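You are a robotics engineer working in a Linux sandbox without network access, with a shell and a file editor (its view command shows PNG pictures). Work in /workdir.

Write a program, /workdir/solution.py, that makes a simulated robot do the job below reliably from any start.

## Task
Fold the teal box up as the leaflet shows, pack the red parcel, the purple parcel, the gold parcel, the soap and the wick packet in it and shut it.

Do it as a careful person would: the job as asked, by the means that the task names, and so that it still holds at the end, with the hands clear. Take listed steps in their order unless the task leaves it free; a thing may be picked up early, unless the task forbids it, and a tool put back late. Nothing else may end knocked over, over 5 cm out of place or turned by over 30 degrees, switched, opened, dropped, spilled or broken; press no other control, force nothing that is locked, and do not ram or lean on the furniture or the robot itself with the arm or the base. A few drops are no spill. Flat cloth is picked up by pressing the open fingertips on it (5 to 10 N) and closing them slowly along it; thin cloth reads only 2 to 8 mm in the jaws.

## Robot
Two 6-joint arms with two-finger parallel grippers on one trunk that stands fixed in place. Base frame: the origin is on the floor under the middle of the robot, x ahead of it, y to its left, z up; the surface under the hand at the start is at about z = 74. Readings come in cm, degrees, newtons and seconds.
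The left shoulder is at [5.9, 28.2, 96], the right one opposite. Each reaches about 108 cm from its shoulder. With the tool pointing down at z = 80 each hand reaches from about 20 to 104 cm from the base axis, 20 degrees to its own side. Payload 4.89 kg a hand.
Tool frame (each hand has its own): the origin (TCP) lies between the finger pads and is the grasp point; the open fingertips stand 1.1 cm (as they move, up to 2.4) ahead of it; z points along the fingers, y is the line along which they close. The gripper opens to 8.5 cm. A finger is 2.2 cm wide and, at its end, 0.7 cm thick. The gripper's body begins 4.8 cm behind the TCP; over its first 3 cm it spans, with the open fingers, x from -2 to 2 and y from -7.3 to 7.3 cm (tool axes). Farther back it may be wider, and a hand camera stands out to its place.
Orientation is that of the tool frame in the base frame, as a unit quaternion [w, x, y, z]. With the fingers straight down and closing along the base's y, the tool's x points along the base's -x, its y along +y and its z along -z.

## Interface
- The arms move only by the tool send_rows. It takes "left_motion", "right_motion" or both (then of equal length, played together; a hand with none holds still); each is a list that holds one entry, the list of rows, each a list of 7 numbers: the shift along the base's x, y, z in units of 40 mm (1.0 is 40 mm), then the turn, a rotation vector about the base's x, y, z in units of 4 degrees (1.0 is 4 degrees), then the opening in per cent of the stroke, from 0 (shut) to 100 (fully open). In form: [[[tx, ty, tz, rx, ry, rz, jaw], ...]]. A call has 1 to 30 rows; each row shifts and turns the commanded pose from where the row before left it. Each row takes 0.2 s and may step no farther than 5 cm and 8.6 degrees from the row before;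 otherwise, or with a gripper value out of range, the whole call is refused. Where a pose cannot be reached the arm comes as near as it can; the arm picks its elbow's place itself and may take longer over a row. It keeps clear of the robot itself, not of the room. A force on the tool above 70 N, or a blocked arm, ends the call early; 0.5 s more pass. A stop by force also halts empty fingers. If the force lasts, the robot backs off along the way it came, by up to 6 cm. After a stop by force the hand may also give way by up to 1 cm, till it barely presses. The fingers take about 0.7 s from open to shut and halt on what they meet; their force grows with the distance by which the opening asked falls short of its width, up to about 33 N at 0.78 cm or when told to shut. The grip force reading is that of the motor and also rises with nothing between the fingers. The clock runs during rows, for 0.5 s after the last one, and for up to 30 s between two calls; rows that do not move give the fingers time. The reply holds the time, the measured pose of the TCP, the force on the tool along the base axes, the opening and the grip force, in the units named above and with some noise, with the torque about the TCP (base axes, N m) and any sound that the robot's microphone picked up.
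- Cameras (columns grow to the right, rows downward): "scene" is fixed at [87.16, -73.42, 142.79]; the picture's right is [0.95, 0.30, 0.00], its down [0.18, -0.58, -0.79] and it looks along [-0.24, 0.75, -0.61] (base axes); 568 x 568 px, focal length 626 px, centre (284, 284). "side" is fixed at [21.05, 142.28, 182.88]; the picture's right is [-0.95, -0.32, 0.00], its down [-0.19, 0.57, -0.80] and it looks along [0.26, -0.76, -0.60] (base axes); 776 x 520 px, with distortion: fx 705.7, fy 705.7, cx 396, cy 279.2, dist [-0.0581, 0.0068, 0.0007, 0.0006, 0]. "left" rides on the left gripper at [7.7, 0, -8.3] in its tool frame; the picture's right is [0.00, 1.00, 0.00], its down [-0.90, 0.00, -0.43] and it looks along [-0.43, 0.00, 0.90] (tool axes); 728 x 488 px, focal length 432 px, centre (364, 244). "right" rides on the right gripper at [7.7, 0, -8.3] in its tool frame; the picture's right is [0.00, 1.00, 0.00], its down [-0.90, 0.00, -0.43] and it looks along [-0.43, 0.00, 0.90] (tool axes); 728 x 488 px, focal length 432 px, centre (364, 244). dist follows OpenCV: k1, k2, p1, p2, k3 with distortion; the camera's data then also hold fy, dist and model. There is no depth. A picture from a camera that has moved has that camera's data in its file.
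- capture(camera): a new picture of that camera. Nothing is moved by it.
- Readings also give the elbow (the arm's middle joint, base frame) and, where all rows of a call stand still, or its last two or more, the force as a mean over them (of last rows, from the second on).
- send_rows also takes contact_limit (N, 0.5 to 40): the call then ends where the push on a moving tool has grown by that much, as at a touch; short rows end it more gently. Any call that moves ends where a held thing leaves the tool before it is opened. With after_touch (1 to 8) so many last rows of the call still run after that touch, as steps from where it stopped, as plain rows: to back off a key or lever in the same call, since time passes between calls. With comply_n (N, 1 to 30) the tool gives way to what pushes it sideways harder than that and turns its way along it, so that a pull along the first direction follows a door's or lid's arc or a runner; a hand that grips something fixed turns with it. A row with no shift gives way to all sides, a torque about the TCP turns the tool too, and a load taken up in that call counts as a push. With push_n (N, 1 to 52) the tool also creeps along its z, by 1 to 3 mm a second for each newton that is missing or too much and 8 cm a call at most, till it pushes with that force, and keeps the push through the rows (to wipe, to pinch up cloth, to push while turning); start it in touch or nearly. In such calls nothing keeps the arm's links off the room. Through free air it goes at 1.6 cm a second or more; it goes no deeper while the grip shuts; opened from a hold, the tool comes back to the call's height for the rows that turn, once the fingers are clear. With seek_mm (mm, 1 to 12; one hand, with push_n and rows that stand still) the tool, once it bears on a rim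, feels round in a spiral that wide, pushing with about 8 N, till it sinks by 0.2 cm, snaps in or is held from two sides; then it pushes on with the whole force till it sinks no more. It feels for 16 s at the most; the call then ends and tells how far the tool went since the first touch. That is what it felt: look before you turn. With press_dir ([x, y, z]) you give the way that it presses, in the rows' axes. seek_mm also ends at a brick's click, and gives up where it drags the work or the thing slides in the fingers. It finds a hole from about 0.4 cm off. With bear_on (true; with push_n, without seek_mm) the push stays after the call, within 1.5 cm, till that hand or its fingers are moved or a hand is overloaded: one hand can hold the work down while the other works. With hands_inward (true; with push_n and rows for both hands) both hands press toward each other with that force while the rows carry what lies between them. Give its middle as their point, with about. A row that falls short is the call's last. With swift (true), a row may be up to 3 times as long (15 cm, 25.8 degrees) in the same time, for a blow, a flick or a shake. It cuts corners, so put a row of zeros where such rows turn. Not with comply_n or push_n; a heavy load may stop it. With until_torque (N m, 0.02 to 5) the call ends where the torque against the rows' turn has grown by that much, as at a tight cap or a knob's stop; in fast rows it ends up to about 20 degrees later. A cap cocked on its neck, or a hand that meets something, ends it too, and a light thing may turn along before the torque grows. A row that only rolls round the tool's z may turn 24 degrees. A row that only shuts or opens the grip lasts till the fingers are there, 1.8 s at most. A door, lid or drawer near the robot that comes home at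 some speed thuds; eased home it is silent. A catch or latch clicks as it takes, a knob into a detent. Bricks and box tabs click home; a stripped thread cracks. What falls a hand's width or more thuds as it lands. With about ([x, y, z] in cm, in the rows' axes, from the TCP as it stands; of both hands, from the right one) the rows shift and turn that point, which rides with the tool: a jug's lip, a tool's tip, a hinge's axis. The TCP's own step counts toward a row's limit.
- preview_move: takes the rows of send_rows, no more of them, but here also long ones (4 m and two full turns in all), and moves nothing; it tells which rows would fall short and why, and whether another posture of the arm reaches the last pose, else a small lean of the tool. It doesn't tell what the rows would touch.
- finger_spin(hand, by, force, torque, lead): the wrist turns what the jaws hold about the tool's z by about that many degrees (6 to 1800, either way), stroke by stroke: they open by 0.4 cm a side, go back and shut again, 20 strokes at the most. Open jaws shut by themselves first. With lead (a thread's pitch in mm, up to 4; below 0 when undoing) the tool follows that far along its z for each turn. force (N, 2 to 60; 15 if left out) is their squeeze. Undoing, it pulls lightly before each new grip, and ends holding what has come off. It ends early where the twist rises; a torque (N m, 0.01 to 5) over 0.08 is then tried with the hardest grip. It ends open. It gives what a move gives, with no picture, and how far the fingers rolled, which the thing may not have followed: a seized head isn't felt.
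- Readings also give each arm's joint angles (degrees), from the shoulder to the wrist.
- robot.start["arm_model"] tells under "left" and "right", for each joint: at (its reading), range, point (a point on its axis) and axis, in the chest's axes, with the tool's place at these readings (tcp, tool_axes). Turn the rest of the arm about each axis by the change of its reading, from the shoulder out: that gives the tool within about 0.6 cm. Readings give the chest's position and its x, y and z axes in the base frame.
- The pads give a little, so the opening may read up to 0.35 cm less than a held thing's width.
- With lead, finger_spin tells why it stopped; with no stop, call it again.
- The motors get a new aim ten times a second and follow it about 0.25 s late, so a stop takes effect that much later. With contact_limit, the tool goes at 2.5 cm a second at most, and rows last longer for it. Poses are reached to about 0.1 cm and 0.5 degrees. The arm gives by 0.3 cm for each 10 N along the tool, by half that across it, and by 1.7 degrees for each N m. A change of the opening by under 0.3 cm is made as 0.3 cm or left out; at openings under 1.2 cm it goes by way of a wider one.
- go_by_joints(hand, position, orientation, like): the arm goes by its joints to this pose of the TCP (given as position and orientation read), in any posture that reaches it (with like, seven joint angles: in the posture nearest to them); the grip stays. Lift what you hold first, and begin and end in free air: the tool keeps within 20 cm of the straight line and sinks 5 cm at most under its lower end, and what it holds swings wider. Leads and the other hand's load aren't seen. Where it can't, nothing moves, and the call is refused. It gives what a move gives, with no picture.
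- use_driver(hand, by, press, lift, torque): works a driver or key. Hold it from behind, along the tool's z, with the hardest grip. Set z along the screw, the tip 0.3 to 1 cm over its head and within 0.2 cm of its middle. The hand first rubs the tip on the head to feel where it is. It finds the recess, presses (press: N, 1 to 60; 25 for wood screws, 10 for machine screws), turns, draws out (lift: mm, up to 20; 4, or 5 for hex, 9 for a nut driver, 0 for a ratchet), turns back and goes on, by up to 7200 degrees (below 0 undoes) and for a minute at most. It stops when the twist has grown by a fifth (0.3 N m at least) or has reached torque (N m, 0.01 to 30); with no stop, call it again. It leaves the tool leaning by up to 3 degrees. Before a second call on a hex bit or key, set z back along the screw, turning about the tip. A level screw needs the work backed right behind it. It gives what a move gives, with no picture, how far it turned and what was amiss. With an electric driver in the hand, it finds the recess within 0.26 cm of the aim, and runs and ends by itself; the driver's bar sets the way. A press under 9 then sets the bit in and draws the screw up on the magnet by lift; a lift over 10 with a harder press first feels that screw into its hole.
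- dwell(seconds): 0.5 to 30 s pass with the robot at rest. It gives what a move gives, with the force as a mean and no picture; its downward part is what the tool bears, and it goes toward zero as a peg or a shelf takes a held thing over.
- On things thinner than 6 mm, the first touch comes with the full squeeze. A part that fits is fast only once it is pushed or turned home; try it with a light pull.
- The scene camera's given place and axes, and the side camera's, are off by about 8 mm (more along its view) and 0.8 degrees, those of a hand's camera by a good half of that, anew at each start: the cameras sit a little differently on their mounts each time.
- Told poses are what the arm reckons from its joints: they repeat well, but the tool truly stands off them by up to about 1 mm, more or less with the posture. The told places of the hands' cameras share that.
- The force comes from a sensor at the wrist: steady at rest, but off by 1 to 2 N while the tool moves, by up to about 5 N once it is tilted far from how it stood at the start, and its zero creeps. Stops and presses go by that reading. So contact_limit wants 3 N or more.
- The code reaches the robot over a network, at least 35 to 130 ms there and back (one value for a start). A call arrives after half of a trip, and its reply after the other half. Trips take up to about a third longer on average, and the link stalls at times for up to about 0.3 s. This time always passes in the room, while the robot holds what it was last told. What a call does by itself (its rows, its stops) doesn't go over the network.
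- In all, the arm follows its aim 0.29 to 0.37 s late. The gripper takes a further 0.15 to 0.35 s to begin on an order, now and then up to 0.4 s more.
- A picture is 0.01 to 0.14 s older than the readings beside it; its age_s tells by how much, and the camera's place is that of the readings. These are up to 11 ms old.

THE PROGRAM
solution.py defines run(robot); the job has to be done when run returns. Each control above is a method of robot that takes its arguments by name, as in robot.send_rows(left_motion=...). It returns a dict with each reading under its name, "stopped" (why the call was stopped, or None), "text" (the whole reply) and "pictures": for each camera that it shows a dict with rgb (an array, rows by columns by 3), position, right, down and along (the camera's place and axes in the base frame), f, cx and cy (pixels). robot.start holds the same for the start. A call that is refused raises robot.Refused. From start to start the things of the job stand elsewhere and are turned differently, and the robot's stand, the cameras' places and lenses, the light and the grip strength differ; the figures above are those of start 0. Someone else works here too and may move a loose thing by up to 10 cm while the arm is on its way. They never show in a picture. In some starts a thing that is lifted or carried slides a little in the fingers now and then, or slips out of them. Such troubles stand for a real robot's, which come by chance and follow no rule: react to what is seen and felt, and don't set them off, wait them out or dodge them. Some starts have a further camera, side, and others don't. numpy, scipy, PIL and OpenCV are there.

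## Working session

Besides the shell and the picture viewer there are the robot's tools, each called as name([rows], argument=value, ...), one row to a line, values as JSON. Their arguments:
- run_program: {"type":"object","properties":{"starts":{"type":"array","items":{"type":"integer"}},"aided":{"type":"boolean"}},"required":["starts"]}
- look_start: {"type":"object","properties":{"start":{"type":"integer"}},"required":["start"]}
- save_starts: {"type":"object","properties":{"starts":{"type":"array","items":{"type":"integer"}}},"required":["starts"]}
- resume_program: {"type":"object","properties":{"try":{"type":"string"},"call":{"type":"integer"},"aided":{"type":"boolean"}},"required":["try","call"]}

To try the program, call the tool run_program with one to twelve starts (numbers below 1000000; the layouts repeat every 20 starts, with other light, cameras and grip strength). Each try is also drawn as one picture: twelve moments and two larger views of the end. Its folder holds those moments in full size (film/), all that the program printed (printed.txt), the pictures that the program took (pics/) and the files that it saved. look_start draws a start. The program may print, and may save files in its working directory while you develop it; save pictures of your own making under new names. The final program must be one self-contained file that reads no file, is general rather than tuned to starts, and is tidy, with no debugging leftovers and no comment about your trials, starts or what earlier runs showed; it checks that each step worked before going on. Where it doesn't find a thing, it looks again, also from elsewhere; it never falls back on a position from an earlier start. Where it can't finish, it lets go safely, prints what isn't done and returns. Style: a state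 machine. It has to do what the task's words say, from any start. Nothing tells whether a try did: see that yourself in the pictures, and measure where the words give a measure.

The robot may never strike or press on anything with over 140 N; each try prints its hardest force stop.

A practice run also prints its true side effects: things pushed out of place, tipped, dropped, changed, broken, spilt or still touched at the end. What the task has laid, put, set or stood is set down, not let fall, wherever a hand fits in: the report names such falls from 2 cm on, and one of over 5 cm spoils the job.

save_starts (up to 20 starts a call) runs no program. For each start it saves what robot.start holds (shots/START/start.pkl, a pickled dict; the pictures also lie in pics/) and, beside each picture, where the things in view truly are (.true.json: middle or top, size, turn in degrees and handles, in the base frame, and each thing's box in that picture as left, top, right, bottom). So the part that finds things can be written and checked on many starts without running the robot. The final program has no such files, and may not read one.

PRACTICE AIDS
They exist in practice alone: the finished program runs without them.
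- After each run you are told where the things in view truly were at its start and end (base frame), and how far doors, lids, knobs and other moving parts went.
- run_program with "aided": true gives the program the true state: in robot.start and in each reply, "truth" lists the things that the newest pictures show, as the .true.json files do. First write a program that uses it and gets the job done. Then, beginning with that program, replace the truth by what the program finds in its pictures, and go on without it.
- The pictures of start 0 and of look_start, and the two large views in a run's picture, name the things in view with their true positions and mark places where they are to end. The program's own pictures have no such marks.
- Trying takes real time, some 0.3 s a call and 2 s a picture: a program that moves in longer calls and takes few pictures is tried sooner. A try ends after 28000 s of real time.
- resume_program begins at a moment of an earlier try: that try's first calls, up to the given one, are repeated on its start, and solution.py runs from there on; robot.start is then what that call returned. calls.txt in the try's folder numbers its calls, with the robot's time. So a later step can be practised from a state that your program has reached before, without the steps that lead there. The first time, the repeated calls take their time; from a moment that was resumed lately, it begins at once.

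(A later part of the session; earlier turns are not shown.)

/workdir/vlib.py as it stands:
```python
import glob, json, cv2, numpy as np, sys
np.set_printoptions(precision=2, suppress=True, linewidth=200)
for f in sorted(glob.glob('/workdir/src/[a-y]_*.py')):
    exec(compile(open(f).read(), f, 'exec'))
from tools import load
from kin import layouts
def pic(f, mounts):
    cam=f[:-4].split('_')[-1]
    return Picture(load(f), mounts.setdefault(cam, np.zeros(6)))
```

```bash
cd /workdir && cat src/c_vision.py src/d_items.py src/e_room.py
```

```text
# ----------------------------------------------------------------------- seeing

def is_teal(rgb):
    red, green, blue = cv2.split(rgb)
    return (red < 0.7 * green) & (blue > 0.8 * green) & (blue < 1.22 * green) & (green - red > 12)


def warm_tones(rgb):
    """Yellow to white pixels, how pale each is, and how pale the wood is."""
    red, green, blue = cv2.split(rgb)
    warm = (green > 0.5 * red) & (green < 1.05 * red) & (blue < 0.95 * green) & (red > 35)
    paleness = blue / (red + 1)
    return warm, paleness, np.median(paleness[warm]) if warm.any() else 0.7


def is_wood(rgb):
    warm, paleness, wood = warm_tones(rgb)
    return warm & (paleness > 0.65 * wood) & (paleness < (1 + wood) / 2)


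class Picture:
    """A picture and its camera; `mount` is the shift and turn by which the camera's told place is off."""

    def __init__(self, data, mount):
        self.rgb = cv2.GaussianBlur(np.asarray(data['rgb'], np.float32), (0, 0), 0.8)
        self.position = np.array(data['position'], float)
        self.axes = np.array([data['right'], data['down'], data['along']], float)
        self.focal, self.centre, self.mount = data['f'], vec(data['cx'], data['cy']) - 0.5, mount
        self.size = self.rgb.shape[:2]
        self.teal, self.wood = is_teal(self.rgb), is_wood(self.rgb)
        self.votes = np.where(self.teal, 1, np.where(self.wood, -1, -0.2)).astype(np.float32)

    def pose(self):
        turn = Rotation.from_rotvec(self.mount[3:], degrees=True).as_matrix()
        return self.position + self.mount[:3] @ self.axes, turn.T @ self.axes

    def project(self, points):
        position, axes = self.pose()
        local = (points - position) @ axes.T
        return self.centre + self.focal * local[..., :2] / np.maximum(local[..., 2:], 1)

    def on_level(self, pixels, height):
        """Where the rays through the pixels reach that height."""
        position, axes = self.pose()
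        flat = (np.asarray(pixels, float) - self.centre) / self.focal
        rays = flat @ axes[:2] + axes[2]
        return position + rays * (height - position[2]) / np.minimum(rays[..., 2:], -0.05)

    def shows(self, pixels, margin):
        return np.all((pixels >= margin) & (pixels < vec(*self.size[::-1]) - margin), axis=-1)


def sample(image, pixels):
    """The image's values at a table of pixels; zero outside it."""
    pixels = np.asarray(pixels, np.float32)
    return cv2.remap(np.asarray(image, np.float32), pixels[..., 0], pixels[..., 1], cv2.INTER_LINEAR)


def rim_points(spacing=0.5):
    """Pairs of points, low and high, along the rims of all panels: panel, place, and the way the rim runs."""
    points = []
    for name, panel in PANELS.items():
        for start, end in zip(panel.outline, np.roll(panel.outline, -1, axis=0)):
            count = int(np.linalg.norm(end - start) / spacing)
            points += [(name, [*(start + (end - start) * (k + 0.5) / count), height], [*unit(end - start), 0])
                       for k in range(count) for height in (0, CARD)]
    return map(np.array, zip(*points))


def is_cut(name, place):
    """Whether a rim point lies on a cut edge, which is brown, rather than on a crease."""
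    return all(cv2.pointPolygonTest(np.float32(panel.outline), tuple(place[:2]), True) < -0.02
               for other, panel in PANELS.items() if other != name)


def face_points(spacing=2.3):
    """Points spread evenly over all panels: panel and place."""
    points = [(name, (u, v, CARD)) for name, panel in PANELS.items()
              for u in np.arange(-7, 8) * spacing for v in np.arange(-20, 39, spacing)
              if cv2.pointPolygonTest(np.float32(panel.outline), (u, v), False) > 0]
    return map(np.array, zip(*points))


RIM_PANELS, RIM_PLACES, RIM_WAYS = rim_points()
RIM_CUT = np.array(list(map(is_cut, RIM_PANELS, RIM_PLACES)))
RIM_TWINS = np.arange(len(RIM_PANELS)) ^ 1
FACE_PANELS, FACE_PLACES = face_points()


class Box:
    """Where the box stands and how far its panels are folded."""

    def __init__(self, x, y):
        self.values = {'x': x, 'y': y, 'yaw': 0.0, **dict.fromkeys(PANELS, 0.0)}

    def frame(self):
        return Frame((self.values['x'], self.values['y'], TABLE), self.values['yaw'])

    def folded(self, names, points):
        """Box-frame places of points that are given on the flat blank."""
        folded = np.zeros_like(points)
        for name, (turn, shift) in panel_poses(self.values).items():
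            folded[names == name] = points[names == name] @ turn.T + shift
        return folded

    def surface(self):
        """Box-frame points all over the box."""
        return np.vstack([self.folded(RIM_PANELS, RIM_PLACES)[::6], self.folded(FACE_PANELS, FACE_PLACES)])

    def corners(self, heights=(0, CARD / 2, CARD)):
        """Base-frame corners of every panel, layer by layer."""
        frame, poses = self.frame(), panel_poses(self.values)
        return [frame.to_base(np.insert(panel.outline, 2, height, axis=1) @ poses[name][0].T + poses[name][1])
                for name, panel in PANELS.items() for height in heights]

    def silhouette(self, picture):
        mask = np.zeros(picture.size, np.uint8)
        for corners in self.corners():
            cv2.fillPoly(mask, [np.int32(np.round(picture.project(corners) * 8))], 1, shift=3)
        return cv2.morphologyEx(mask, cv2.MORPH_CLOSE, np.ones((3, 3), np.uint8))

    def search(self, pictures, span, swing):
        """Shift and turn the box, by up to span and swing, to where it covers the most teal."""
        faces = self.folded(FACE_PANELS, FACE_PLACES)
        for span, step, swing, turn in ((span, 2, swing, 6), (3, 0.6, 6, 1.5)):
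            steps = np.arange(-span, span + 0.1, step)
            origins = self.frame().origin + np.array([(x, y, 0) for x in steps for y in steps])
            options = []
            for yaw in self.values['yaw'] + np.arange(-swing, swing + 0.1, turn):
                points = origins[:, None] + faces @ rot(Z, yaw).T
                scores = sum(sample(picture.votes, picture.project(points)).sum(axis=1) for picture in pictures)
                options.append((scores.max(), *origins[scores.argmax()][:2], yaw))
            self.values.update(zip(('x', 'y', 'yaw'), max(options)[1:]))

    def scan(self, pictures, name):
        """Set one fold to the angle at which the box covers the most teal; if in doubt, leave it."""
        def score(angle):
            self.values[name] = angle
            cover = sum(np.sum(self.silhouette(picture) * picture.votes) for picture in pictures)
            return cover - 6 * abs(angle - expected)

        expected = self.values[name]
        self.values[name] = max([expected, *range(0, 121, 5)], key=score)

    def ear_angle(self, picture, name):
        """How far an ear is turned in, from the line that its cut edge draws across the teal; 0 if there is none."""
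        start, end = PANELS[name].outline[1:3]
        edge = np.insert(np.linspace(start, end, 16)[4:], 2, CARD / 2, axis=1)

        def contrast(angle):
            turn, shift = panel_poses({**self.values, name: angle})[name]
            lines = (edge + Z * vec(-0.4, 0, 0.4)[:, None, None]) @ turn.T + shift
            before, on, after = sample(picture.teal, picture.project(self.frame().to_base(lines))).mean(axis=1)
            return min(before, after) - on

        angles = np.arange(50, 126)
        contrasts = np.array(list(map(contrast, angles)))
        return angles[contrasts > 0.8 * contrasts.max()].mean() if contrasts.max() > 0.35 else 0

    def outline_matches(self, picture, reach):
        """Rim points on the silhouette, their normals, the teal edges along these, and how many are in view."""
        frame = self.frame()
        places = frame.to_base(self.folded(RIM_PANELS, RIM_PLACES))
        pixels = picture.project(places)
        ways = picture.project(frame.to_base(self.folded(RIM_PANELS, RIM_PLACES + 0.1 * RIM_WAYS))) - pixels
        normals = ways[:, ::-1] * (1, -1) / (np.linalg.norm(ways, axis=1, keepdims=True) + 1e-9)

        def along(image, offsets):
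            return sample(image, pixels[:, None] + normals[:, None] * offsets[..., None])

        silhouette = self.silhouette(picture)
        normals *= np.where(np.diff(along(silhouette, vec(-3, 3))) > 0, -1, 1)
        cover = along(silhouette, vec(-6, -3, 2.5, 5, 8))
        outermost = np.sum((pixels - pixels[RIM_TWINS]) * normals, axis=1) >= 0
        averted = np.sum((places - places[RIM_TWINS]) * (picture.position - places), axis=1) < 0
        teal_rim = np.where(RIM_CUT & averted, RIM_TWINS, RIM_TWINS ^ 1)
        pixels = pixels[teal_rim]
        hidden = along(picture.teal | picture.wood, vec(-6, -4)).max(axis=1) < 0.5
        in_view = (np.all(cover[:, :2] > 0.9, axis=1) & np.all(cover[:, 2:] < 0.1, axis=1)
                   & outermost & ~hidden & picture.shows(pixels, 8))

        offsets = np.arange(-reach - 4, reach + 5.0)
        runs = np.lib.stride_tricks.sliding_window_view(along(picture.teal, offsets) > 0.5, 8, axis=1)
        ends = np.where(runs[..., :4].all(axis=2) & ~runs[..., 4:].any(axis=2), offsets[3:-4] + 0.5, np.inf)
        nearest = ends[np.arange(len(ends)), np.abs(ends).argmin(axis=1)]
        found = in_view & np.isfinite(nearest)
        nearest = np.where(found, nearest, 0)

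        colours = along(picture.rgb, nearest[:, None] + np.arange(-4, 5.0))
        contrast = colours[:, :1] - colours[:, -1:]
        inside = np.sum((colours - colours[:, -1:]) * contrast, axis=2) / (np.sum(contrast ** 2, axis=2) + 1e-6)
        edges = pixels + normals * (nearest + np.clip(inside, 0, 1).sum(axis=1) - 4.5)[:, None]
        return teal_rim[found], normals[found], edges[found], in_view.sum()

    def fit(self, pictures, folds=(), mounts=()):
        """Move box, folds and mounts till the outline lies on the teal edges; give the share of it that does."""
        def misses(state):
            self.values.update(zip(names, state))
            for mount, part in zip(mounts, state[len(names):].reshape(-1, 6)):
                mount[:] = part
            places = self.frame().to_base(self.folded(RIM_PANELS, RIM_PLACES))
            return np.concatenate([np.sum((picture.project(places[found]) - edges) * normals, axis=1)
                                   for picture, (found, normals, edges, _) in zip(pictures, matches)])

        folds = [name for name in PANELS if name in folds or abs(self.values[name]) > 5]
        names = ['x', 'y', 'yaw', *folds]
        state = np.concatenate([[self.values[name] for name in names], *mounts])
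        expected = np.concatenate([state[:len(names)], np.zeros(6 * len(mounts))])
        stiffness = 1 / vec(0.6, 0.6, 1.5, *[5] * len(folds), *[0.5] * 6 * len(mounts)) ** 2
        for reach in (24, 14, 8, 5, 4):
            matches = [self.outline_matches(picture, reach) for picture in pictures]
            for _ in range(3):
                miss = misses(state)
                slopes = np.array([misses(state + nudge) - miss for nudge in 0.01 * np.eye(len(state))]) / 0.01
                weighted = slopes * 0.2 / (1 + (4 * miss / reach) ** 2) ** 2
                state = state - np.linalg.solve(weighted @ slopes.T + np.diag(stiffness),
                                                weighted @ miss + stiffness * (state - expected))
            miss = misses(state)
        return np.sum(np.abs(miss) < 2.5) / max(60, sum(match[3] for match in matches))


# -------------------------------------------------------------------- the items

def is_red(rgb):
    red, green, blue = cv2.split(rgb)
    return (red - green > 0.25 * red + 12) & (np.abs(blue - green - 3) < 0.33 * (red - green))


def is_purple(rgb):
    red, green, blue = cv2.split(rgb)
    return (red - green > 0.12 * red + 8) & (blue - green > 0.6 * (red - green))


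def is_yellow(rgb):
    warm, paleness, wood = warm_tones(rgb)
    return warm & (paleness < 0.58 * wood)


def is_label(rgb):
    """Thin dark red strokes on a white ground."""
    ground = cv2.morphologyEx(rgb, cv2.MORPH_CLOSE, np.ones((11, 11), np.uint8)) + 1
    red, green, blue = cv2.split(1 - rgb / ground)
    white = (ground.min(axis=2) > 0.82 * ground.max(axis=2)) & (ground[..., 1] > 70)
    return white & (green > 0.08) & (green - red > 0.025) & (np.abs(blue - green) < 0.03 + 0.2 * green)


class Item:
    """A thing to pack.  `shown` is the block that its colour fills: length, width, and depth from its top."""

    def __init__(self, name, size, colour, slot, squeezed, by_ends=False, shown=None):
        self.name, self.size, self.colour, self.shown = name, size, colour, shown or size
        self.slot, self.squeezed, self.by_ends = vec(*slot, CARD), squeezed, by_ends
        self.width = size[0] if by_ends else size[1]
        self.place, self.yaw = None, 0

    def sightings(self, picture, level=0):
        """Blobs of the item's colour as (misfit, place, yaw), if it stands that far above the table."""
        top, (camera, _) = TABLE + level + self.size[2], picture.pose()
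        bearings = np.array([cos_sin(angle) for angle in range(0, 360, 10)])
        rounding = 0.4
        corners = np.array([(x, y) for x in (-1, 1) for y in (-1, 1)]) * (vec(*self.shown[:2]) / 2 - rounding)
        shrink = (camera[2] - top) / (camera[2] - top + self.shown[2])

        def misses(pose, extent):
            x, y, yaw, swell = pose
            upper = (x, y) + corners @ rot(Z, yaw)[:2, :2].T
            lower = camera[:2] + (upper - camera[:2]) * shrink
            return (np.vstack([upper, lower]) @ bearings.T).max(axis=0) + rounding + swell - extent

        gap = int(0.8 * picture.focal / (camera[2] - top)) | 1
        mask = cv2.morphologyEx(np.uint8(self.colour(picture.rgb)), cv2.MORPH_CLOSE,
                                cv2.getStructuringElement(cv2.MORPH_ELLIPSE, (gap, gap)))
        found = []
        for contour in cv2.findContours(mask, cv2.RETR_EXTERNAL, cv2.CHAIN_APPROX_SIMPLE)[0]:
            hull = np.float32(picture.on_level(cv2.convexHull(contour)[:, 0], top)[:, :2])
            middle, sides, angle = cv2.minAreaRect(hull)
            if 0.35 < sides[0] * sides[1] / (self.shown[0] * self.shown[1]) < 2.5:
                extent = (hull @ bearings.T).max(axis=0)
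                best = min((least_squares(misses, vec(*middle, angle + turn, 0), args=(extent,), loss='soft_l1',
                                          f_scale=0.1) for turn in (0, 90)), key=lambda fit: fit.cost)
                x, y, yaw, swell = best.x
                found.append((np.abs(best.fun).mean() + 0.3 * max(0, abs(swell) - 0.2), vec(x, y, TABLE + level), yaw))
        return found

    def footprint(self):
        return Frame(self.place, self.yaw).to_base(
            np.array([(-1, -1, 0), (1, -1, 0), (1, 1, 0), (-1, 1, 0)]) * self.size / 2)


def packing_list():
    parcel, packet = (9.8, 4.8, 3.4), (6.5, 4.0, 3.0)
    return [Item('red parcel', parcel, is_red, (7, -2.15), 4.68),
            Item('purple parcel', parcel, is_purple, (0, -2.15), 4.68),
            Item('gold parcel', parcel, is_yellow, (-7, -2.15), 4.68),
            Item('soap', packet, is_yellow, (4.5, 5.85), 6.3, by_ends=True),
            Item('wick packet', packet, is_label, (-4.5, 5.85), 6.2, by_ends=True, shown=(6.15, 3.65, 0))]


# ------------------------------------------------------------ room on the table

class Room:
    """A plan of the table: where it is, and what stands on it besides the things of the job."""

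    CORNER, CELL, SHAPE = vec(10, -110), 0.5, (440, 260)

    def __init__(self, pictures, box, items):
        rows, columns = np.indices(self.SHAPE)
        points = np.dstack([*(self.CORNER[:, None, None] + self.CELL * np.array([columns, rows])),
                            np.full(self.SHAPE, TABLE)])
        wood = np.any([sample(picture.wood, picture.project(points)) > 0.9 for picture in pictures], axis=0)
        own = self.drawn(box.corners() + [item.footprint() for item in items])
        free = np.uint8(wood | (self.distances(own) < 1.6))
        _, parts = cv2.connectedComponents(cv2.morphologyEx(free, cv2.MORPH_OPEN, np.ones((7, 7), np.uint8)))
        column, row = np.int32(self.cells(box.frame().origin))
        bare = cv2.morphologyEx(np.uint8(wood & (parts == parts[row, column])), cv2.MORPH_OPEN, np.ones((3, 3), np.uint8))
        table = cv2.fillConvexPoly(np.zeros(self.SHAPE, np.uint8), cv2.convexHull(cv2.findNonZero(bare)), 1)
        self.inland = self.distances(table == 0)
        self.fixtures = cv2.morphologyEx(np.uint8((self.inland > 4) & (free == 0)), cv2.MORPH_OPEN,
                                         np.ones((3, 3), np.uint8)) > 0

    def cells(self, points):
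        return (points[..., :2] - self.CORNER) / self.CELL

    def drawn(self, outlines):
        mask = np.zeros(self.SHAPE, np.uint8)
        for outline in outlines:
            cv2.fillPoly(mask, [np.int32(np.round(self.cells(outline)))], 1)
        return mask > 0

    def distances(self, mask):
        return cv2.distanceTransform(np.uint8(~mask), cv2.DIST_L2, 5) * self.CELL

    def best_shift(self, box, items, stages):
        """The shift of the box (base frame) that best gives the stages, the first above all, their reach and room."""
        frame, steps = box.frame(), np.arange(-12, 12.1, 1)
        shifts = np.array([(x, y, 0) for x in steps for y in steps])
        clearance = self.distances(self.fixtures | self.drawn([item.footprint() for item in items]))

        def least(plan, points, share=1.0):
            return sample(plan, self.cells(frame.to_base(points) + share * shifts[:, None])).min(axis=1)

        cost = 0.1 * np.linalg.norm(shifts, axis=1) + 0.3 * shifts.any(axis=1)
        for share in (0.25, 0.5, 0.75, 1.0):
            cost += 2 * np.maximum(0, 1.5 - least(clearance, box.surface(), share))
        for stage, weight in zip(stages, (1, 0.3)):
            for hand, spot, turn in stage['reach']:
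                for strain in (overreach, cramp):
                    cost += weight * np.maximum(0, strain(hand, frame.to_base(spot) + shifts, frame.axes @ turn))
            for start, end in stage['room']:
                cost += weight * 0.7 * np.maximum(0, 3 - least(clearance, np.linspace((*start, 0), (*end, 0), 8)))
            cost += weight * np.maximum(0, 4 - least(self.inland, np.array([(*spot, 0) for spot in stage['support']])))
        return shifts[cost.argmin()]
```

```bash
cd /workdir && cat src/f_paths.py src/g_hands.py dev.py; cat tmp/opts.py; cat build.sh snap.sh fakeall.sh
```

```text
# ------------------------------------------------------ where the fingers touch

FRONT_HINGE = -10.15
LID_LENGTH = 24.25
FRONT_LENGTH = 10.3
STRADDLE, STRADDLING = 4.2, down(0, 25, -90)


def on_panel(name, along, radius, folds, turn, gap=0):
    """Shut fingers on the outer face of a panel."""
    fold, shift = panel_poses(folds)[name]
    return touching(fold @ PANELS[name].point(along, radius) + shift, -fold[:, 2], turn, gap)


def edge_at(hinge, out, length, angle):
    """The lower corner of the free edge of a panel that is raised by that angle."""
    c, s = cos_sin(angle)
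    return hinge + out * (length * c + CARD / 2 * s) + Z * (length * s + CARD / 2 * (1 - c))


def behind_edge(hinge, out, length, angle, turn, gap=0):
    """Shut, upright fingers with their side against a raised panel's edge."""
    edge = edge_at(hinge, out, length, angle)
    return at(edge + out * (1.1 + gap) - Z * min(1.4, edge[2] - 0.2), turn)


def on_ear(side, end, angle):
    """Shut fingers on the outer face of an ear; they rise as it folds, to keep its side wall upright."""
    c, s = cos_sin(angle)
    along, outward = vec(-side * s, end * c, 0), vec(side * c, end * s, 0)
    spot = vec(side * 12.25, end * 9.75, np.interp(angle, [15, 100], [0.9, 2.4])) + along * 4.2
    return at(spot + outward * (1.1 * abs(c) + 1.4 * abs(s) + CARD / 2), down())


def on_inner_wall(u, slope, radius, turn, gap=0):
    """Shut fingers on the inner wall, which leaves the top of the upright front wall at that slope."""
    c, s = cos_sin(slope)
    hinge = vec(u, FRONT_HINGE + np.interp(slope, [-90, 0, 90], [0.7, 0.5, 0]),
                np.interp(slope, [-90, 0, 90], [5.04, 5.2, 5.5]))
    return touching(hinge + vec(0, c, s) * radius, vec(0, -s, c), turn, CARD / 2 + gap)


def lid_folds(back, lid, wing=0):
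    return {'back': back, 'lid': lid, 'near wing': wing}


def straddle_turn(lid):
    """Tool turn that sets one open finger on the half-shut lid and the other beside its far edge."""
    fold, _ = panel_poses(lid_folds(90, lid))['lid']
    along, fingers = fold[:, 1], STRADDLING[:, 2]
    closing = 3.5 * X + 1.5 * fold[:, 2]
    closing = unit(closing - along * (closing @ fingers) / (along @ fingers))
    return np.column_stack([np.cross(closing, fingers), closing, fingers])


def straddling(back, lid, radius, u, turn, gap=0):
    """Open fingers astride the lid's far edge: one on its outer face, the other's inner side at u."""
    fold, shift = panel_poses(lid_folds(back, lid))['lid']
    hinge, along, outward = fold @ PANELS['lid'].point(0, 0) + shift, fold[:, 1], -fold[:, 2]
    upper, outer = (fingertip(STRADDLE, side * np.sign(turn[0, 1])) @ turn.T for side in (-1, 1))
    position = (hinge + outward * (gap - (upper @ outward).min()) + X * (u - outer[:, 0].min())
                + along * (radius - (upper @ along).mean()))
    return position, turn, STRADDLE


# ------------------------------------------------------------- what the hands do

CAMERA = vec(7.7, 0, -8.3)
DOWNWARD = [0, 0, -1]
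GRIP_DEPTH = 1.7
OTHER = {LEFT: RIGHT, RIGHT: LEFT}


def raised(waypoint, surface, least=8.5):
    """The waypoint, with the fingertips lifted to the least height and clear of the surface points."""
    tip = waypoint[0] + waypoint[1] @ TIP
    aside = np.linalg.norm(surface[:, :2] - tip[:2], axis=1)
    height = max(least, tip[2], np.max(surface[:, 2] + 3.4 - 2 * np.maximum(0, aside - 9)))
    return shifted(waypoint, Z * (height - tip[2]))


class Hands:
    """The moves that the steps are made of."""

    def __init__(self, robot):
        self.robot, self.arms = robot, Arms(robot)
        self.mounts = {hand: np.zeros(6) for hand in HANDS}
        self.box, self.items = Box(68, 0), packing_list()
        self.holding = dict.fromkeys(HANDS)

    def picture(self, hand):
        return Picture(self.robot.capture(camera=hand)['pictures'][hand], self.mounts[hand])

    def view(self, hand, camera, turn):
        """Waypoint with the camera at that place, or as near it as can see the same."""
        return self.arms.leaning(hand, at(camera, turn, CAMERA), CAMERA + Z * camera[2])

    def hover(self, hand, point, turn, distance, opening):
        return self.arms.leaning(hand, at(point, turn, Z * distance, opening), Z * distance)

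    def route(self, hand, *goals, least=8.5):
        """Waypoints that rise, pass round the other hand and by the goals, and come down to the last one."""
        start, held = self.arms.aim(hand), self.holding[OTHER[hand]]
        middle, (_, turn, opening) = (start[0] + goals[0][0]) / 2, goals[0]
        if held is not None and start[0][0] * goals[0][0][0] < -25:
            middle[:2] = 0, held[1] + (17 if hand == LEFT else -14)
            goals = (middle, turn, opening), *goals
        elif start[1][:, 0] @ turn[:, 0] < -0.4:
            goals = (middle, down(), opening), *goals
        surface = np.vstack([self.box.surface(), *(self.arms.frame.from_base(item.footprint()) + Z * item.size[2]
                                                   for item in self.items if item.place is not None)])
        return [raised(waypoint, surface, least) for waypoint in (start, *between(start, goals, 4, 7))] + [goals[-1]]

    def fly(self, goals):
        for hand in goals:
            self.release(hand)
        self.arms.travel({hand: self.route(hand, goal) for hand, goal in goals.items()})

    def land(self, hand, goal, guard=4.0):
        """Fly to the goal, feeling for anything in the way over the last part; give the force read in free air."""
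        self.fly({hand: shifted(goal, Z * guard)})
        free = self.arms.force(hand)
        if self.arms.move(hand, goal, contact_limit=6):
            raise Trouble('the %s hand met something on its way down' % hand)
        return free

    def park(self, *hands):
        spots = {LEFT: vec(-6, 46, 26), RIGHT: vec(-6, -30, 20)}
        self.fly({hand: at(spots[hand], down()) for hand in hands})

    def press(self, hand, spot, turn, force, guard=4.0, **options):
        """Set the shut fingers on a spot and press straight down."""
        free = self.land(hand, touching(spot, Z, turn, 0.5), guard)
        self.arms.move(hand, self.arms.aim(hand), wait=1.2, push_n=force, press_dir=DOWNWARD, **options)
        self.holding[hand] = spot
        return self.arms.force(hand) - free

    def hold(self, hand, spot, turn, force=30, guard=4.0):
        """Keep the box down on the table with one hand."""
        push = self.press(hand, spot, turn, force, guard, bear_on=True)
        self.arms.move(hand, self.arms.aim(hand, Arms.GIVE * push * (1, 1, 0)),
                       wait=0.8, push_n=force, press_dir=DOWNWARD, bear_on=True)
        if abs(self.arms.position(hand)[2] - touching(spot, Z, turn)[0][2]) > 0.6:
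            raise Trouble('the %s hand does not rest on the box' % hand)

    def holds(self, hand, spot):
        return self.holding[hand] is not None and np.allclose(self.holding[hand], spot)

    def drag(self, hand, spot, turn, shift, force):
        """Slide a thing over the table under the fingertips, which creep over it by a fifth of the way."""
        self.press(hand, spot, turn, force)
        self.arms.move(hand, self.arms.aim(hand, 1.2 * shift), step=0.5, push_n=force, press_dir=DOWNWARD)
        self.release(hand)

    def release(self, hand):
        if self.holding[hand] is not None:
            self.holding[hand] = None
            self.arms.travel({hand: [self.arms.aim(hand, Z * 3)]}, step=1.5)

    def pick_up_edge(self, hand, hinge, out, length, turn, along, rise, push):
        """Get a finger under the edge of a flat panel.

        One open finger pushes on the edge and lifts it by friction while the hand rolls, so that the
        other finger stays on the table and can slip under.  Gives that finger's turn, tool point and
        place on the hinge, and the panel's length as felt.
        """
        opening, bias = 2.5, 4
        half = opening / 2 + 0.7
        face, side = -1.1 * np.sign(turn[:, 0] @ out), np.sign(turn[:, 1] @ along)
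        lifter, prop = (vec(face, sign * side * half, tip_length(opening)) for sign in (1, -1))
        lifting = rot(np.cross(out, along), bias) @ turn
        roll = math.degrees(math.asin(rise / (2 * half)))

        def lifter_at(radius, height, share=0):
            return at(hinge + out * radius + along * half + Z * height,
                      rot(np.cross(along, Z), roll * share) @ lifting, lifter, opening)

        self.land(hand, lifter_at(length + 0.8, 0.7))
        self.arms.move(hand, lifter_at(length + 0.8, -0.12), lifter_at(length - push, -0.12), step=0.3, wait=0.4)
        felt = (self.arms.position(hand) + lifting @ lifter - hinge) @ out
        self.arms.move(hand, *(lifter_at(math.sqrt(felt ** 2 - (rise * share) ** 2) - push, rise * share, share)
                               for share in (0.25, 0.5, 0.75, 1)), step=0.3, wait=0.4)
        propping = rot(np.cross(along, Z), roll) @ rot(np.cross(out, along), -bias / 2) @ turn
        under = hinge + out * (math.sqrt(felt ** 2 - rise ** 2) - push) - along * half + Z * 0.05
        self.arms.move(hand, at(under, propping, prop, opening), step=0.3, swing=3, wait=0.4)
        return (propping, prop, opening), hinge - along * half, felt

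    def fold_short(self, hand, name, spot, turn, along, top, wait, radius, rise):
        """Raise a short panel from the table and bend it on to `top`, since it springs half way back."""
        panel, now = PANELS[name], self.box.values[name]
        hinge, out = panel.point(spot, 0), panel.out
        if now < 25:
            (propping, prop, opening), root, felt = self.pick_up_edge(
                hand, hinge, out, panel.length * cos_sin(now)[0], turn, along, rise, 0.4)
            felt /= cos_sin(now)[0]
            path = [at(edge_at(root, out, felt, angle) - Z * 0.9 - out * np.interp(angle, [30, 60], [0.4, 0]),
                       propping, prop, opening) for angle in (15, 20, 25, 30, 35, 40, 50)]
            now = 50
        else:
            now = min(now, 80)
            self.land(hand, behind_edge(hinge, out, panel.length, now, turn, 1.2))
            path = []
        path += [behind_edge(hinge, out, panel.length, angle, turn) for angle in range(30, 91, 10) if angle > now]
        path += [on_panel(name, spot, np.interp(angle, [90, 130], [panel.length - 1.2, radius]), {name: angle}, turn)
                 for angle in [*range(100, round(top), 10), top] if angle > 90]
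        self.arms.move(hand, *path, step=0.7, wait=wait)
        back = [on_panel(name, spot, radius + 0.5, {name: angle}, turn) for angle in (140, 120, 100) if angle < top]
        clear = behind_edge(hinge, out, panel.length, 70 if top > 120 else 35, turn)
        self.arms.travel({hand: [*back, clear, shifted(clear, Z * 4)]}, step=1.2)

    def raise_long(self, hand, hinge, out, length, now, turn, depth):
        """Raise the far edge of a long run of panels from where it is now to 50 degrees."""
        if now < 9:
            (turn, finger, opening), hinge, length = self.pick_up_edge(
                hand, hinge, out, length * cos_sin(now)[0], turn, X, 0.9, 0.3)
            length, first = length / cos_sin(now)[0], 0
        else:
            finger, opening, first = TIP - 1.1 * X * np.sign(turn[:, 0] @ out), 0, min(40, now - 4)
        path = []
        for angle in (4, 6, 8, 11, 14, 17, 20, 25, 30, 35, 40, 50):
            edge = edge_at(hinge, out, length - 0.1, angle) - out * np.interp(angle, [15, 30], [0.3, 0])
            lean = rot(np.cross(Z, out), 25 if first else np.interp(angle, [5, 17.5], [0, 25]))
            if angle >= first and edge[2] > depth + 0.2:
                path.append(at(edge, lean @ turn, finger - Z * depth, opening))
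        if first:
            self.land(hand, shifted(path[0], out * 2.5))
        self.arms.move(hand, *path, step=0.8)

    def fold_ear(self, hand, side, end, top):
        """Bend an ear in and on to `top`, since it springs back."""
        self.land(hand, on_ear(side, end, -55), guard=5)
        self.arms.move(hand, *(on_ear(side, end, angle) for angle in [*range(-40, top, 15), top]), step=1, wait=6.4)
        back = [on_ear(side, end, angle) for angle in (130, 110, 90, 70, 55)]
        self.arms.travel({hand: [*back, shifted(back[-1], Z * 4)]}, step=1.5)

    def set_down(self, hand, item, place, turn):
        """Carry the held item low to a place and lower it till it touches; tell whether it got all the way."""
        arms, tip = self.arms, Z * tip_length(item.width)
        start, held, _ = arms.aim(hand)
        rest = place + Z * (item.size[2] - GRIP_DEPTH)
        drawn_in = vec(min(start[0], 12), *start[1:]), held, item.squeezed
        item.place = None
        path = self.route(hand, drawn_in, at(rest + Z * 5.5, turn, tip, item.squeezed), least=4)
        item.place = arms.frame.to_base(start * (1, 1, 0))
        if not arms.travel({hand: path}, carrying=True):
            arms.move(hand, at(rest - Z * 0.5, turn, tip, item.squeezed), contact_limit=4, carrying=True)
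        here = arms.position(hand) + turn @ tip
        item.place = arms.frame.to_base(here * (1, 1, 0))
        if not arms.grips(hand):
            raise Trouble('the %s has left the fingers' % item.name)
        return here[2] < rest[2] + 0.7

    def open_fingers(self, hand):
        """Let go of what rests on something, and rise clear of it."""
        self.arms.move(hand, (*self.arms.aim(hand)[:2], min(STROKE, self.arms.openings[hand] + 1.0)), wait=0.6)
        self.arms.travel({hand: [self.arms.aim(hand, Z * 5)]})


# ===== practice only
import pickle, base64, zlib, traceback
np.set_printoptions(precision=2, suppress=True, linewidth=200)
STOP_AT, SNAP, VERBOSE, TRACE, FIRST = None, None, False, (), None
TRUE_NAME = {'far side': 'right side', 'near side': 'left side', 'far wing': 'right lid wing', 'near wing': 'left lid wing',
             'flap': 'lid flap', 'lid': 'lid', 'back': 'back wall', 'front': 'front wall', 'top': 'wall top', 'inner': 'inner wall',
             'far front ear': 'right front ear', 'near front ear': 'left front ear', 'far back ear': 'right back ear', 'near back ear': 'left back ear'}
class Proxy:
    def __init__(s, r):
        s.r, s.start, s.Refused, s.n, s.truth, s.t = r, r.start, r.Refused, 0, {}, 0
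    def __getattr__(s, name):
        def call(**kw):
            s.n += 1
            out = getattr(s.r, name)(**kw)
            s.t = out.get('time_s', s.t)
            if 'truth' in out and name == 'capture': s.truth = {t['name']: t for t in out['truth']}
            if name != 'capture':
                extra = [l for l in out['text'].split('\n') if not l.startswith(('left_', 'right_', 'chest', 'time_s', 'stops so far', 'left joints', 'right joints'))]
                if out['stopped'] and 'held thing' not in out['stopped'] and 'as was asked' not in out['stopped'] or extra and not out['stopped']:
                    print(f'    #{s.n}', str(out['stopped'] or extra)[:170])
                if VERBOSE: print(f'      #{s.n}', *[f"{h[0]} {JOB.arms.frame.from_base(out[h+'_position'])} F{JOB.arms.frame.axes.T@np.array(out.get(h+'_mean force') or out[h+'_force'])} w{out[h+'_grip_width']}" for h in HANDS if h+'_motion' in kw])
                if JOB.now in TRACE:
                    s.n += 1; s.truth = {t['name']: t for t in s.r.capture(camera='scene')['truth']}; b = s.truth.get('teal box')
                    print(f'  #{s.n}', *[f"{h[0]}{np.round(JOB.arms.frame.from_base(out[h+'_position']),1)}F{np.round(JOB.arms.frame.axes.T@np.array(out.get(h+'_mean force') or out[h+'_force']),1)}" for h in HANDS if h+'_motion' in kw],
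                          b and f"box{JOB.arms.frame.from_base(b['centre'])[:2].round(1)} {wrap(b['yaw']-JOB.arms.frame.yaw):.0f} t{b['tilt']}", true_folds(JOB, ('back', 'lid', 'near wing', 'far wing', 'flap')))
            return out
        return call
def true_folds(job, only=None):
    T = job.robot.truth
    sh = lambda n: ''.join(w[0] for w in n.split()[:-1]) + n.split()[-1]
    return ' '.join(f"{sh(n)}={T['teal box '+m]['now']:.0f}" for n, m in TRUE_NAME.items() if (n in only if only else abs(T.get('teal box '+m, {'now': 0})['now'] - 89.5) > 1.2) and 'teal box '+m in T and abs(T['teal box '+m]['now']) > 0.7)
def logged(cls, name, show):
    plain = getattr(cls, name)
    def wrapper(self, *a, **k):
        out = plain(self, *a, **k)
        show(self, out, *a, **k)
        return out
    wrapper.__name__ = name
    setattr(cls, name, wrapper)
def show_look(job, out, hand, *folds, **k):
    b = job.robot.truth.get('teal box'); v = job.box.values
    if not folds and Box.last > 0.85 and (not b or np.linalg.norm(job.arms.frame.from_base(b['centre'])[:2]) < 0.25): return
    err = f"err{job.arms.frame.from_base(b['centre'])[:2]} {wrap(b['yaw']-v['yaw']):.1f} t{b['tilt']}" if b else ''
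    print(f"  look#{job.robot.n} {hand[0][0]} {v['x']:.1f} {v['y']:.1f} {v['yaw']:.1f} q{Box.last:.2f}", np.round(out) if folds else '', err, true_folds(job, folds))
def show_spot(job, out, item, pictures, misfit, level=0, **k):
    t = job.robot.truth.get(item.name)
    if out and not job.robot.truth: return
    if len(pictures) == 1 and (not out or not t or np.linalg.norm((t['centre']-item.place)[:2]) > 0.3): print(f"  spot#{job.robot.n} {item.name[:4]} {out}", job.arms.frame.from_base(item.place)[:2], round(wrap(item.yaw-job.arms.frame.yaw,180)), f"err{(t['centre']-item.place)[:2]} {wrap(t['yaw']-item.yaw,180):.0f} z{t['centre'][2]}" if t else '')
logged(Job, 'look', show_look)
logged(Job, 'spot_item', show_spot)
logged(Box, 'fit', lambda s, out, *a, **k: setattr(Box, 'last', out) or (out > 0.6 or print(f'    fit {out:.2f}')))
logged(Job, 'drag', lambda s, out, hand, spot, turn, shift, f: print('  drag', hand, shift))
logged(Box, 'ear_angle', lambda s, out, *a: out and print(f'  ear {out:.0f}', end=''))
logged(Job, 'pick_up_edge', lambda s, out, hand, hinge, o, length, *a: abs(out[2]-length+0.08) > 0.2 and print(f'  edge {out[2]-length:.2f}'))
logged(Job, 'set_down', lambda s, out, hand, *a: print('grip', out, s.arms.reading[hand+'_grip_force'], end=' '))
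KEEP = ('mounts', 'box', 'holding', 'items', 'waiting', 'room')
def run(robot):
    global JOB
    robot = Proxy(robot)
    job = JOB = Job(robot)
    state, failures = job.survey, 0
    if SNAP:
        d = pickle.loads(zlib.decompress(base64.b64decode(SNAP)))
        job.box.values, job.mounts, job.holding, robot.n = d['box'], d['mounts'], d['holding'], d['n']
        for item, (place, yaw) in zip(job.items, d['items']): item.place, item.yaw = place, yaw
        job.waiting = [i for i in job.items if i.name in d['waiting']]
        job.room = Room.__new__(Room); job.room.__dict__.update(d['room'])
        job.arms.frame = job.box.frame(); job.arms.aims, job.arms.openings, job.arms.clicks = d['aims'], d['openings'], d['clicks']
        state = getattr(job, d['state'])
        for h in HANDS:
            if job.holding[h] is None: job.arms.settle(h)
        if FIRST: state = FIRST(job)
    while state and state.__name__ != STOP_AT:
        job.now = state.__name__
        print(f'== {state.__name__} #{robot.n}', end=' ')
        if job.room:
            d = dict(box=job.box.values, mounts=job.mounts, holding=job.holding, n=robot.n, items=[(i.place, i.yaw) for i in job.items], waiting=[i.name for i in job.waiting],
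                     room=job.room.__dict__, aims=job.arms.aims, openings=job.arms.openings, clicks=job.arms.clicks, state=state.__name__)
            open(f'snap_{robot.n}.txt', 'w').write(base64.b64encode(zlib.compress(pickle.dumps(d))).decode())
        try:
            state, failures = state(), 0
        except (Trouble, robot.Refused) as trouble:
            print(f'!! #{robot.n}', trouble)
            failures += 1
            robot.capture(camera='scene'); print('   ', true_folds(job))
            if failures >= MAX_FAIL:
                print('Not done, from "%s" on: %s' % (state.__name__, trouble))
                break
            job.let_go()
    robot.dwell(seconds=30); robot.capture(camera='scene'); print(f'END t{robot.t:.0f}', true_folds(job))
MAX_FAIL = 3
MAX_FAIL=2
#!/bin/bash
# build.sh            -> final solution
# build.sh dev [opts] -> with practice logging; extra python from tmp/opts.py
cd /workdir
cat src/[a-z]_*.py > solution.py
if [ "$1" = dev ]; then cat dev.py tmp/opts.py >> solution.py; fi
python3 -m py_compile solution.py && wc -l solution.py
#!/bin/bash
# snap.sh RUN CALL [python opts...]
f=runs/$1/snap_$2.txt; shift; shift
echo "SNAP='$(cat $f)'" > tmp/opts.py
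for o in "$@"; do echo "$o" >> tmp/opts.py; done
./build.sh dev
cd /workdir; (python3 fake.py 0 1 2 3 4 5 6 7 8 9 > tmp/f1.txt 2>&1 & python3 fake.py 10 11 12 13 14 15 16 17 18 19 > tmp/f2.txt 2>&1; wait); cat tmp/f1.txt tmp/f2.txt
```

```bash
cd /workdir && ls runs/044_start47 runs/044_start47/film runs/044_start47/pics | head -100; tail -60 runs/044_start47/printed.txt
```

```text
runs/044_start47:
calls.txt
film
film.png
pics
printed.txt
snap_114.txt
snap_128.txt
snap_136.txt
snap_149.txt
snap_47.txt
snap_61.txt
snap_81.txt
snap_86.txt
snap_9.txt
solution.py

runs/044_start47/film:
00_0s.png
01_32s.png
02_56s.png
03_77s.png
04_104s.png
05_133s.png
06_174s.png
07_220s.png
08_283s.png
09_333s.png
10_407s.png
11_451s.png

runs/044_start47/pics:
000_left.json
000_left.png
000_right.json
000_right.png
000_scene.json
000_scene.png
000_side.json
000_side.png
002_left.json
002_left.png
003_right.json
003_right.png
006_left.json
006_left.png
007_right.json
007_right.png
009_left.json
009_left.png
010_right.json
010_right.png
014_right.json
014_right.png
023_right.json
023_right.png
031_right.json
031_right.png
064_right.json
064_right.png
066_right.json
066_right.png
083_right.json
083_right.png
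110_right.json
110_right.png
117_left.json
117_left.png
125_left.json
125_left.png
132_left.json
132_left.png
147_left.json
147_left.png
149_left.json
149_left.png
163_left.json
163_left.png
172_left.json
172_left.png
178_right.json
178_right.png
180_right.json
180_right.png
185_scene.json
185_scene.png
189_right.json
189_right.png
191_right.json
191_right.png
195_scene.json
195_scene.png
198_scene.json
198_scene.png
== survey #0 == fold_sides #9   drag left [-0.29  2.22  0.  ]
  look#25 r 57.5 -12.8 18.8 q0.99 [0. 1.] err[ 0.14 -0.11] 0.2 t0 
  look#47 r 57.8 -12.7 19.3 q0.79 [87. 91.] err[ 0.05 -0.12] -0.3 t0 fside=87 nside=89
== fold_front_ears #47   look#61 r 57.8 -12.8 19.3 q0.83  err[ 0.1  -0.07] -0.3 t0 fside=83 nside=84 ffear=87 nfear=88 fbear=-13 nbear=-22
  ear 86  ear 88== fold_front_wall #61 == seat_front_wall #81   look#83 r 57.7 -12.6 19.1 q0.80 [90.] err[ 0.05 -0.08] -0.1 t0 front=90
    #85 ['heard: click, click']
== fold_back_ears #86   drag right [  2.35 -11.42   0.  ]
  ear 98  ear 98== raise_back_wall #114   look#116 l 64.9 -23.9 20.6 q0.99 [-0.] err[ 0.04 -0.08] 0.4 t0 
  look#128 l 65.0 -24.3 20.3 q0.93 [31.] err[ 0.14 -0.09] -0.3 t0 back=31
== lay_lid_open #128   look#136 l 65.1 -24.2 20.4 q0.99 [-0.] err[ 0.09 -0.09] -0.4 t0 
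== pack #136 !! #147 the fingers missed the red parcel
    top=84 inner=95 fbear=96 nbear=96
== pack #149 !! #157 the fingers missed the red parcel
    top=84 inner=95 fbear=96 nbear=96
Not done, from "pack" on: the fingers missed the red parcel
END t451 top=84 inner=95 fbear=96 nbear=96
```

View /workdir/runs/044_start47/film.png

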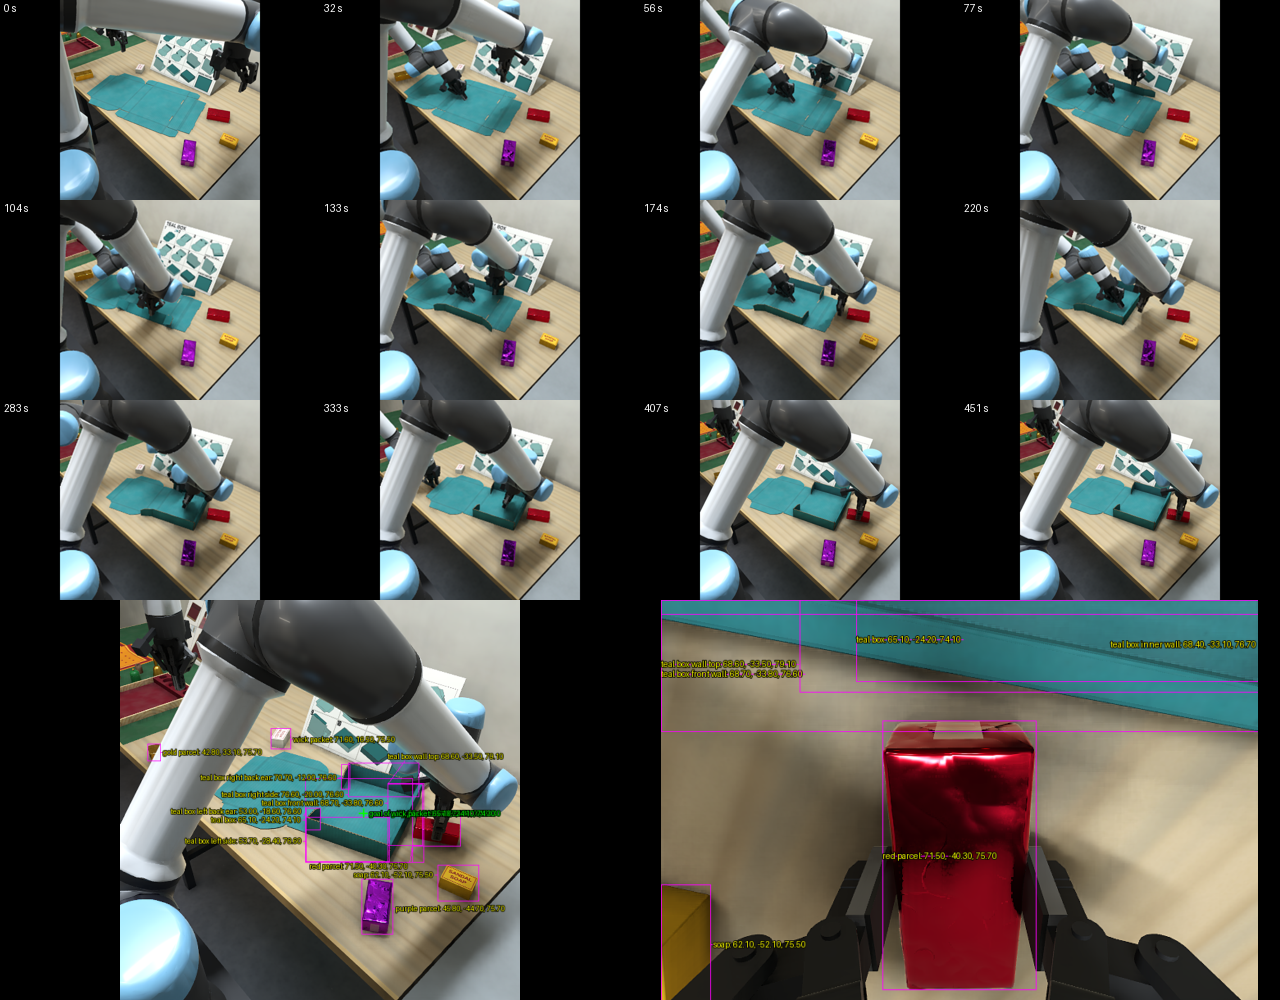

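```bash
cd /workdir && sed -n 84,160p runs/044_start47/calls.txt | cut -c1-220; cat tools.py; cat tmp/ov.py | head -40
```

```text
84 224.9 s send_rows
85 229.6 s send_rows
86 231.0 s send_rows
87 235.1 s send_rows
88 239.4 s send_rows
89 239.4 s capture
90 244.1 s send_rows
91 246.3 s send_rows
92 248.4 s send_rows
93 254.7 s send_rows
94 256.1 s send_rows
95 258.2 s send_rows
96 258.2 s capture
97 261.0 s send_rows
98 263.2 s send_rows
99 265.3 s send_rows
100 267.0 s send_rows
101 269.5 s send_rows
102 269.5 s capture
103 274.0 s send_rows
104 276.6 s send_rows
105 283.3 s send_rows
106 290.0 s send_rows
107 293.4 s send_rows
108 296.5 s send_rows
109 299.2 s send_rows
110 305.8 s send_rows
111 312.5 s send_rows
112 315.9 s send_rows
113 320.0 s send_rows
114 320.1 s capture
115 322.9 s send_rows
116 323.0 s capture
117 325.8 s send_rows
118 328.1 s send_rows
119 330.6 s send_rows
120 332.6 s send_rows
121 334.3 s send_rows
122 340.9 s send_rows
123 342.8 s send_rows
124 348.6 s send_rows
125 353.7 s send_rows
126 356.3 s send_rows
127 358.6 s send_rows
128 358.6 s capture
129 363.4 s send_rows
130 368.8 s send_rows
131 370.9 s send_rows
132 376.8 s send_rows
133 379.0 s send_rows
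134 380.5 s send_rows
135 384.5 s send_rows
136 384.6 s capture
137 389.2 s send_rows
138 390.6 s send_rows
139 397.3 s send_rows
140 398.1 s send_rows
141 398.2 s capture
142 400.3 s send_rows
143 400.3 s capture
144 401.7 s send_rows
145 403.3 s send_rows
146 405.9 s send_rows
147 407.4 s send_rows
148 407.5 s capture
149 409.3 s send_rows
150 411.2 s send_rows
151 413.3 s send_rows
152 413.3 s capture
153 415.6 s send_rows
154 415.7 s capture
155 417.0 s send_rows
156 418.7 s send_rows
157 420.7 s send_rows
158 420.8 s capture
159 451.3 s dwell
160 451.4 s capture
import numpy as np, cv2, json, glob, sys
def load(f):
    c = json.load(open(f[:-4]+'.json'))
    for k in ('position','right','down','along','dist'):
        if k in c: c[k]=np.array(c[k],float)
    c['rgb']=cv2.imread(f)[:,:,::-1].copy()
    return c
def project(c,P):
    d=P-c['position']; z=d@c['along']; x=d@c['right']/z; y=d@c['down']/z
    if 'dist' in c:
        k1,k2,p1,p2,k3=c['dist']; r2=x*x+y*y; g=1+k1*r2+k2*r2**2+k3*r2**3
        x,y=x*g+2*p1*x*y+p2*(r2+2*x*x), y*g+p1*(r2+2*y*y)+2*p2*x*y
    return np.stack([c['cx']+c['f']*x, c['cy']+c.get('fy',c['f'])*y],-1)
def ortho(c,o,yaw,ur,vr,z,res=0.05):
    u=np.arange(ur[0],ur[1],res); v=np.arange(vr[1],vr[0],-res)
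    U,V=np.meshgrid(u,v); a=np.radians(yaw)
    P=np.stack([o[0]+U*np.cos(a)-V*np.sin(a),o[1]+U*np.sin(a)+V*np.cos(a),np.full_like(U,z)],-1)
    q=project(c,P).astype(np.float32)-0.5
    return cv2.remap(c['rgb'],q[...,0],q[...,1],cv2.INTER_CUBIC)
def grid(im,ur,vr,res,step=2):
    im=im.copy()
    for u in np.arange(np.ceil(ur[0]/step)*step,ur[1],step):
        x=int(round((u-ur[0])/res)); im[:12,x]=255; cv2.putText(im,str(int(u)),(x+2,24),0,0.4,(255,0,0),1)
    for v in np.arange(np.ceil(vr[0]/step)*step,vr[1],step):
        y=min(im.shape[0]-1,int(round((vr[1]-v)/res))); im[y,:12]=255; cv2.putText(im,str(int(v)),(14,y+4),0,0.4,(255,0,0),1)
    return im
def sheet(files,out,cols=2,scale=1.0,size=None):
    ims=[cv2.imread(f) for f in files]
    H=max(i.shape[0] for i in ims); W=max(i.shape[1] for i in ims)
    t=[]
    for f,i in zip(files,ims):
        p=np.zeros((H,W,3),np.uint8); p[:i.shape[0],:i.shape[1]]=i
        p=cv2.resize(p,None,fx=scale,fy=scale,interpolation=cv2.INTER_AREA if scale<1 else cv2.INTER_CUBIC)
        cv2.putText(p,f.split('/')[-1][:-4],(4,16),0,0.55,(0,0,255),2); t.append(p)
    while len(t)%cols: t.append(np.zeros_like(t[0]))
    cv2.imwrite(out,np.vstack([np.hstack(t[i:i+cols]) for i in range(0,len(t),cols)]))
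if __name__=='__main__':
    # tools.py run cols scale pattern...
    run=sorted(glob.glob(f'runs/{sys.argv[1]}*'))[-1] if sys.argv[1]!='last' else sorted(glob.glob('runs/*'))[-1]
    fs=[]
    for p in sys.argv[4:]: fs+=sorted(f for f in glob.glob(f'{run}/pics/{p}.png') if '/000_' not in f)
    print(run,[f.split('/')[-1] for f in fs])
    sheet(fs,'tmp/s.png',int(sys.argv[2]),float(sys.argv[3]))
import sys; sys.path.insert(0,'/workdir')
from vlib import *
import pickle,zlib,base64
def snap(f): return pickle.loads(zlib.decompress(base64.b64decode(open(f).read())))
def overlay(b,p):
    im=np.uint8(p.rgb).copy()
    found,normals,edges,n=b.outline_matches(p,4)
    places=b.frame().to_base(b.folded(RIM_PANELS,RIM_PLACES)); px=p.project(places)
    sil=b.silhouette(p)
    cv2.drawContours(im,cv2.findContours(sil,cv2.RETR_LIST,cv2.CHAIN_APPROX_NONE)[0],-1,(255,0,0),1)
    for e in edges: cv2.circle(im,tuple(np.int32(e)),2,(255,255,0),-1)
    print('in view',n,'found',len(edges))
    return im
def show(ims,scale=1):
    im=np.hstack(ims); cv2.imwrite('/workdir/tmp/s.png',cv2.resize(im,None,fx=scale,fy=scale)[...,::-1])
```

```bash
cd /workdir && python3 tools.py 044_start47 2 0.9 '178_right' '180_right' '189_right' '191_right'
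```

```text
runs/044_start47 ['178_right.png', '180_right.png', '189_right.png', '191_right.png']
```

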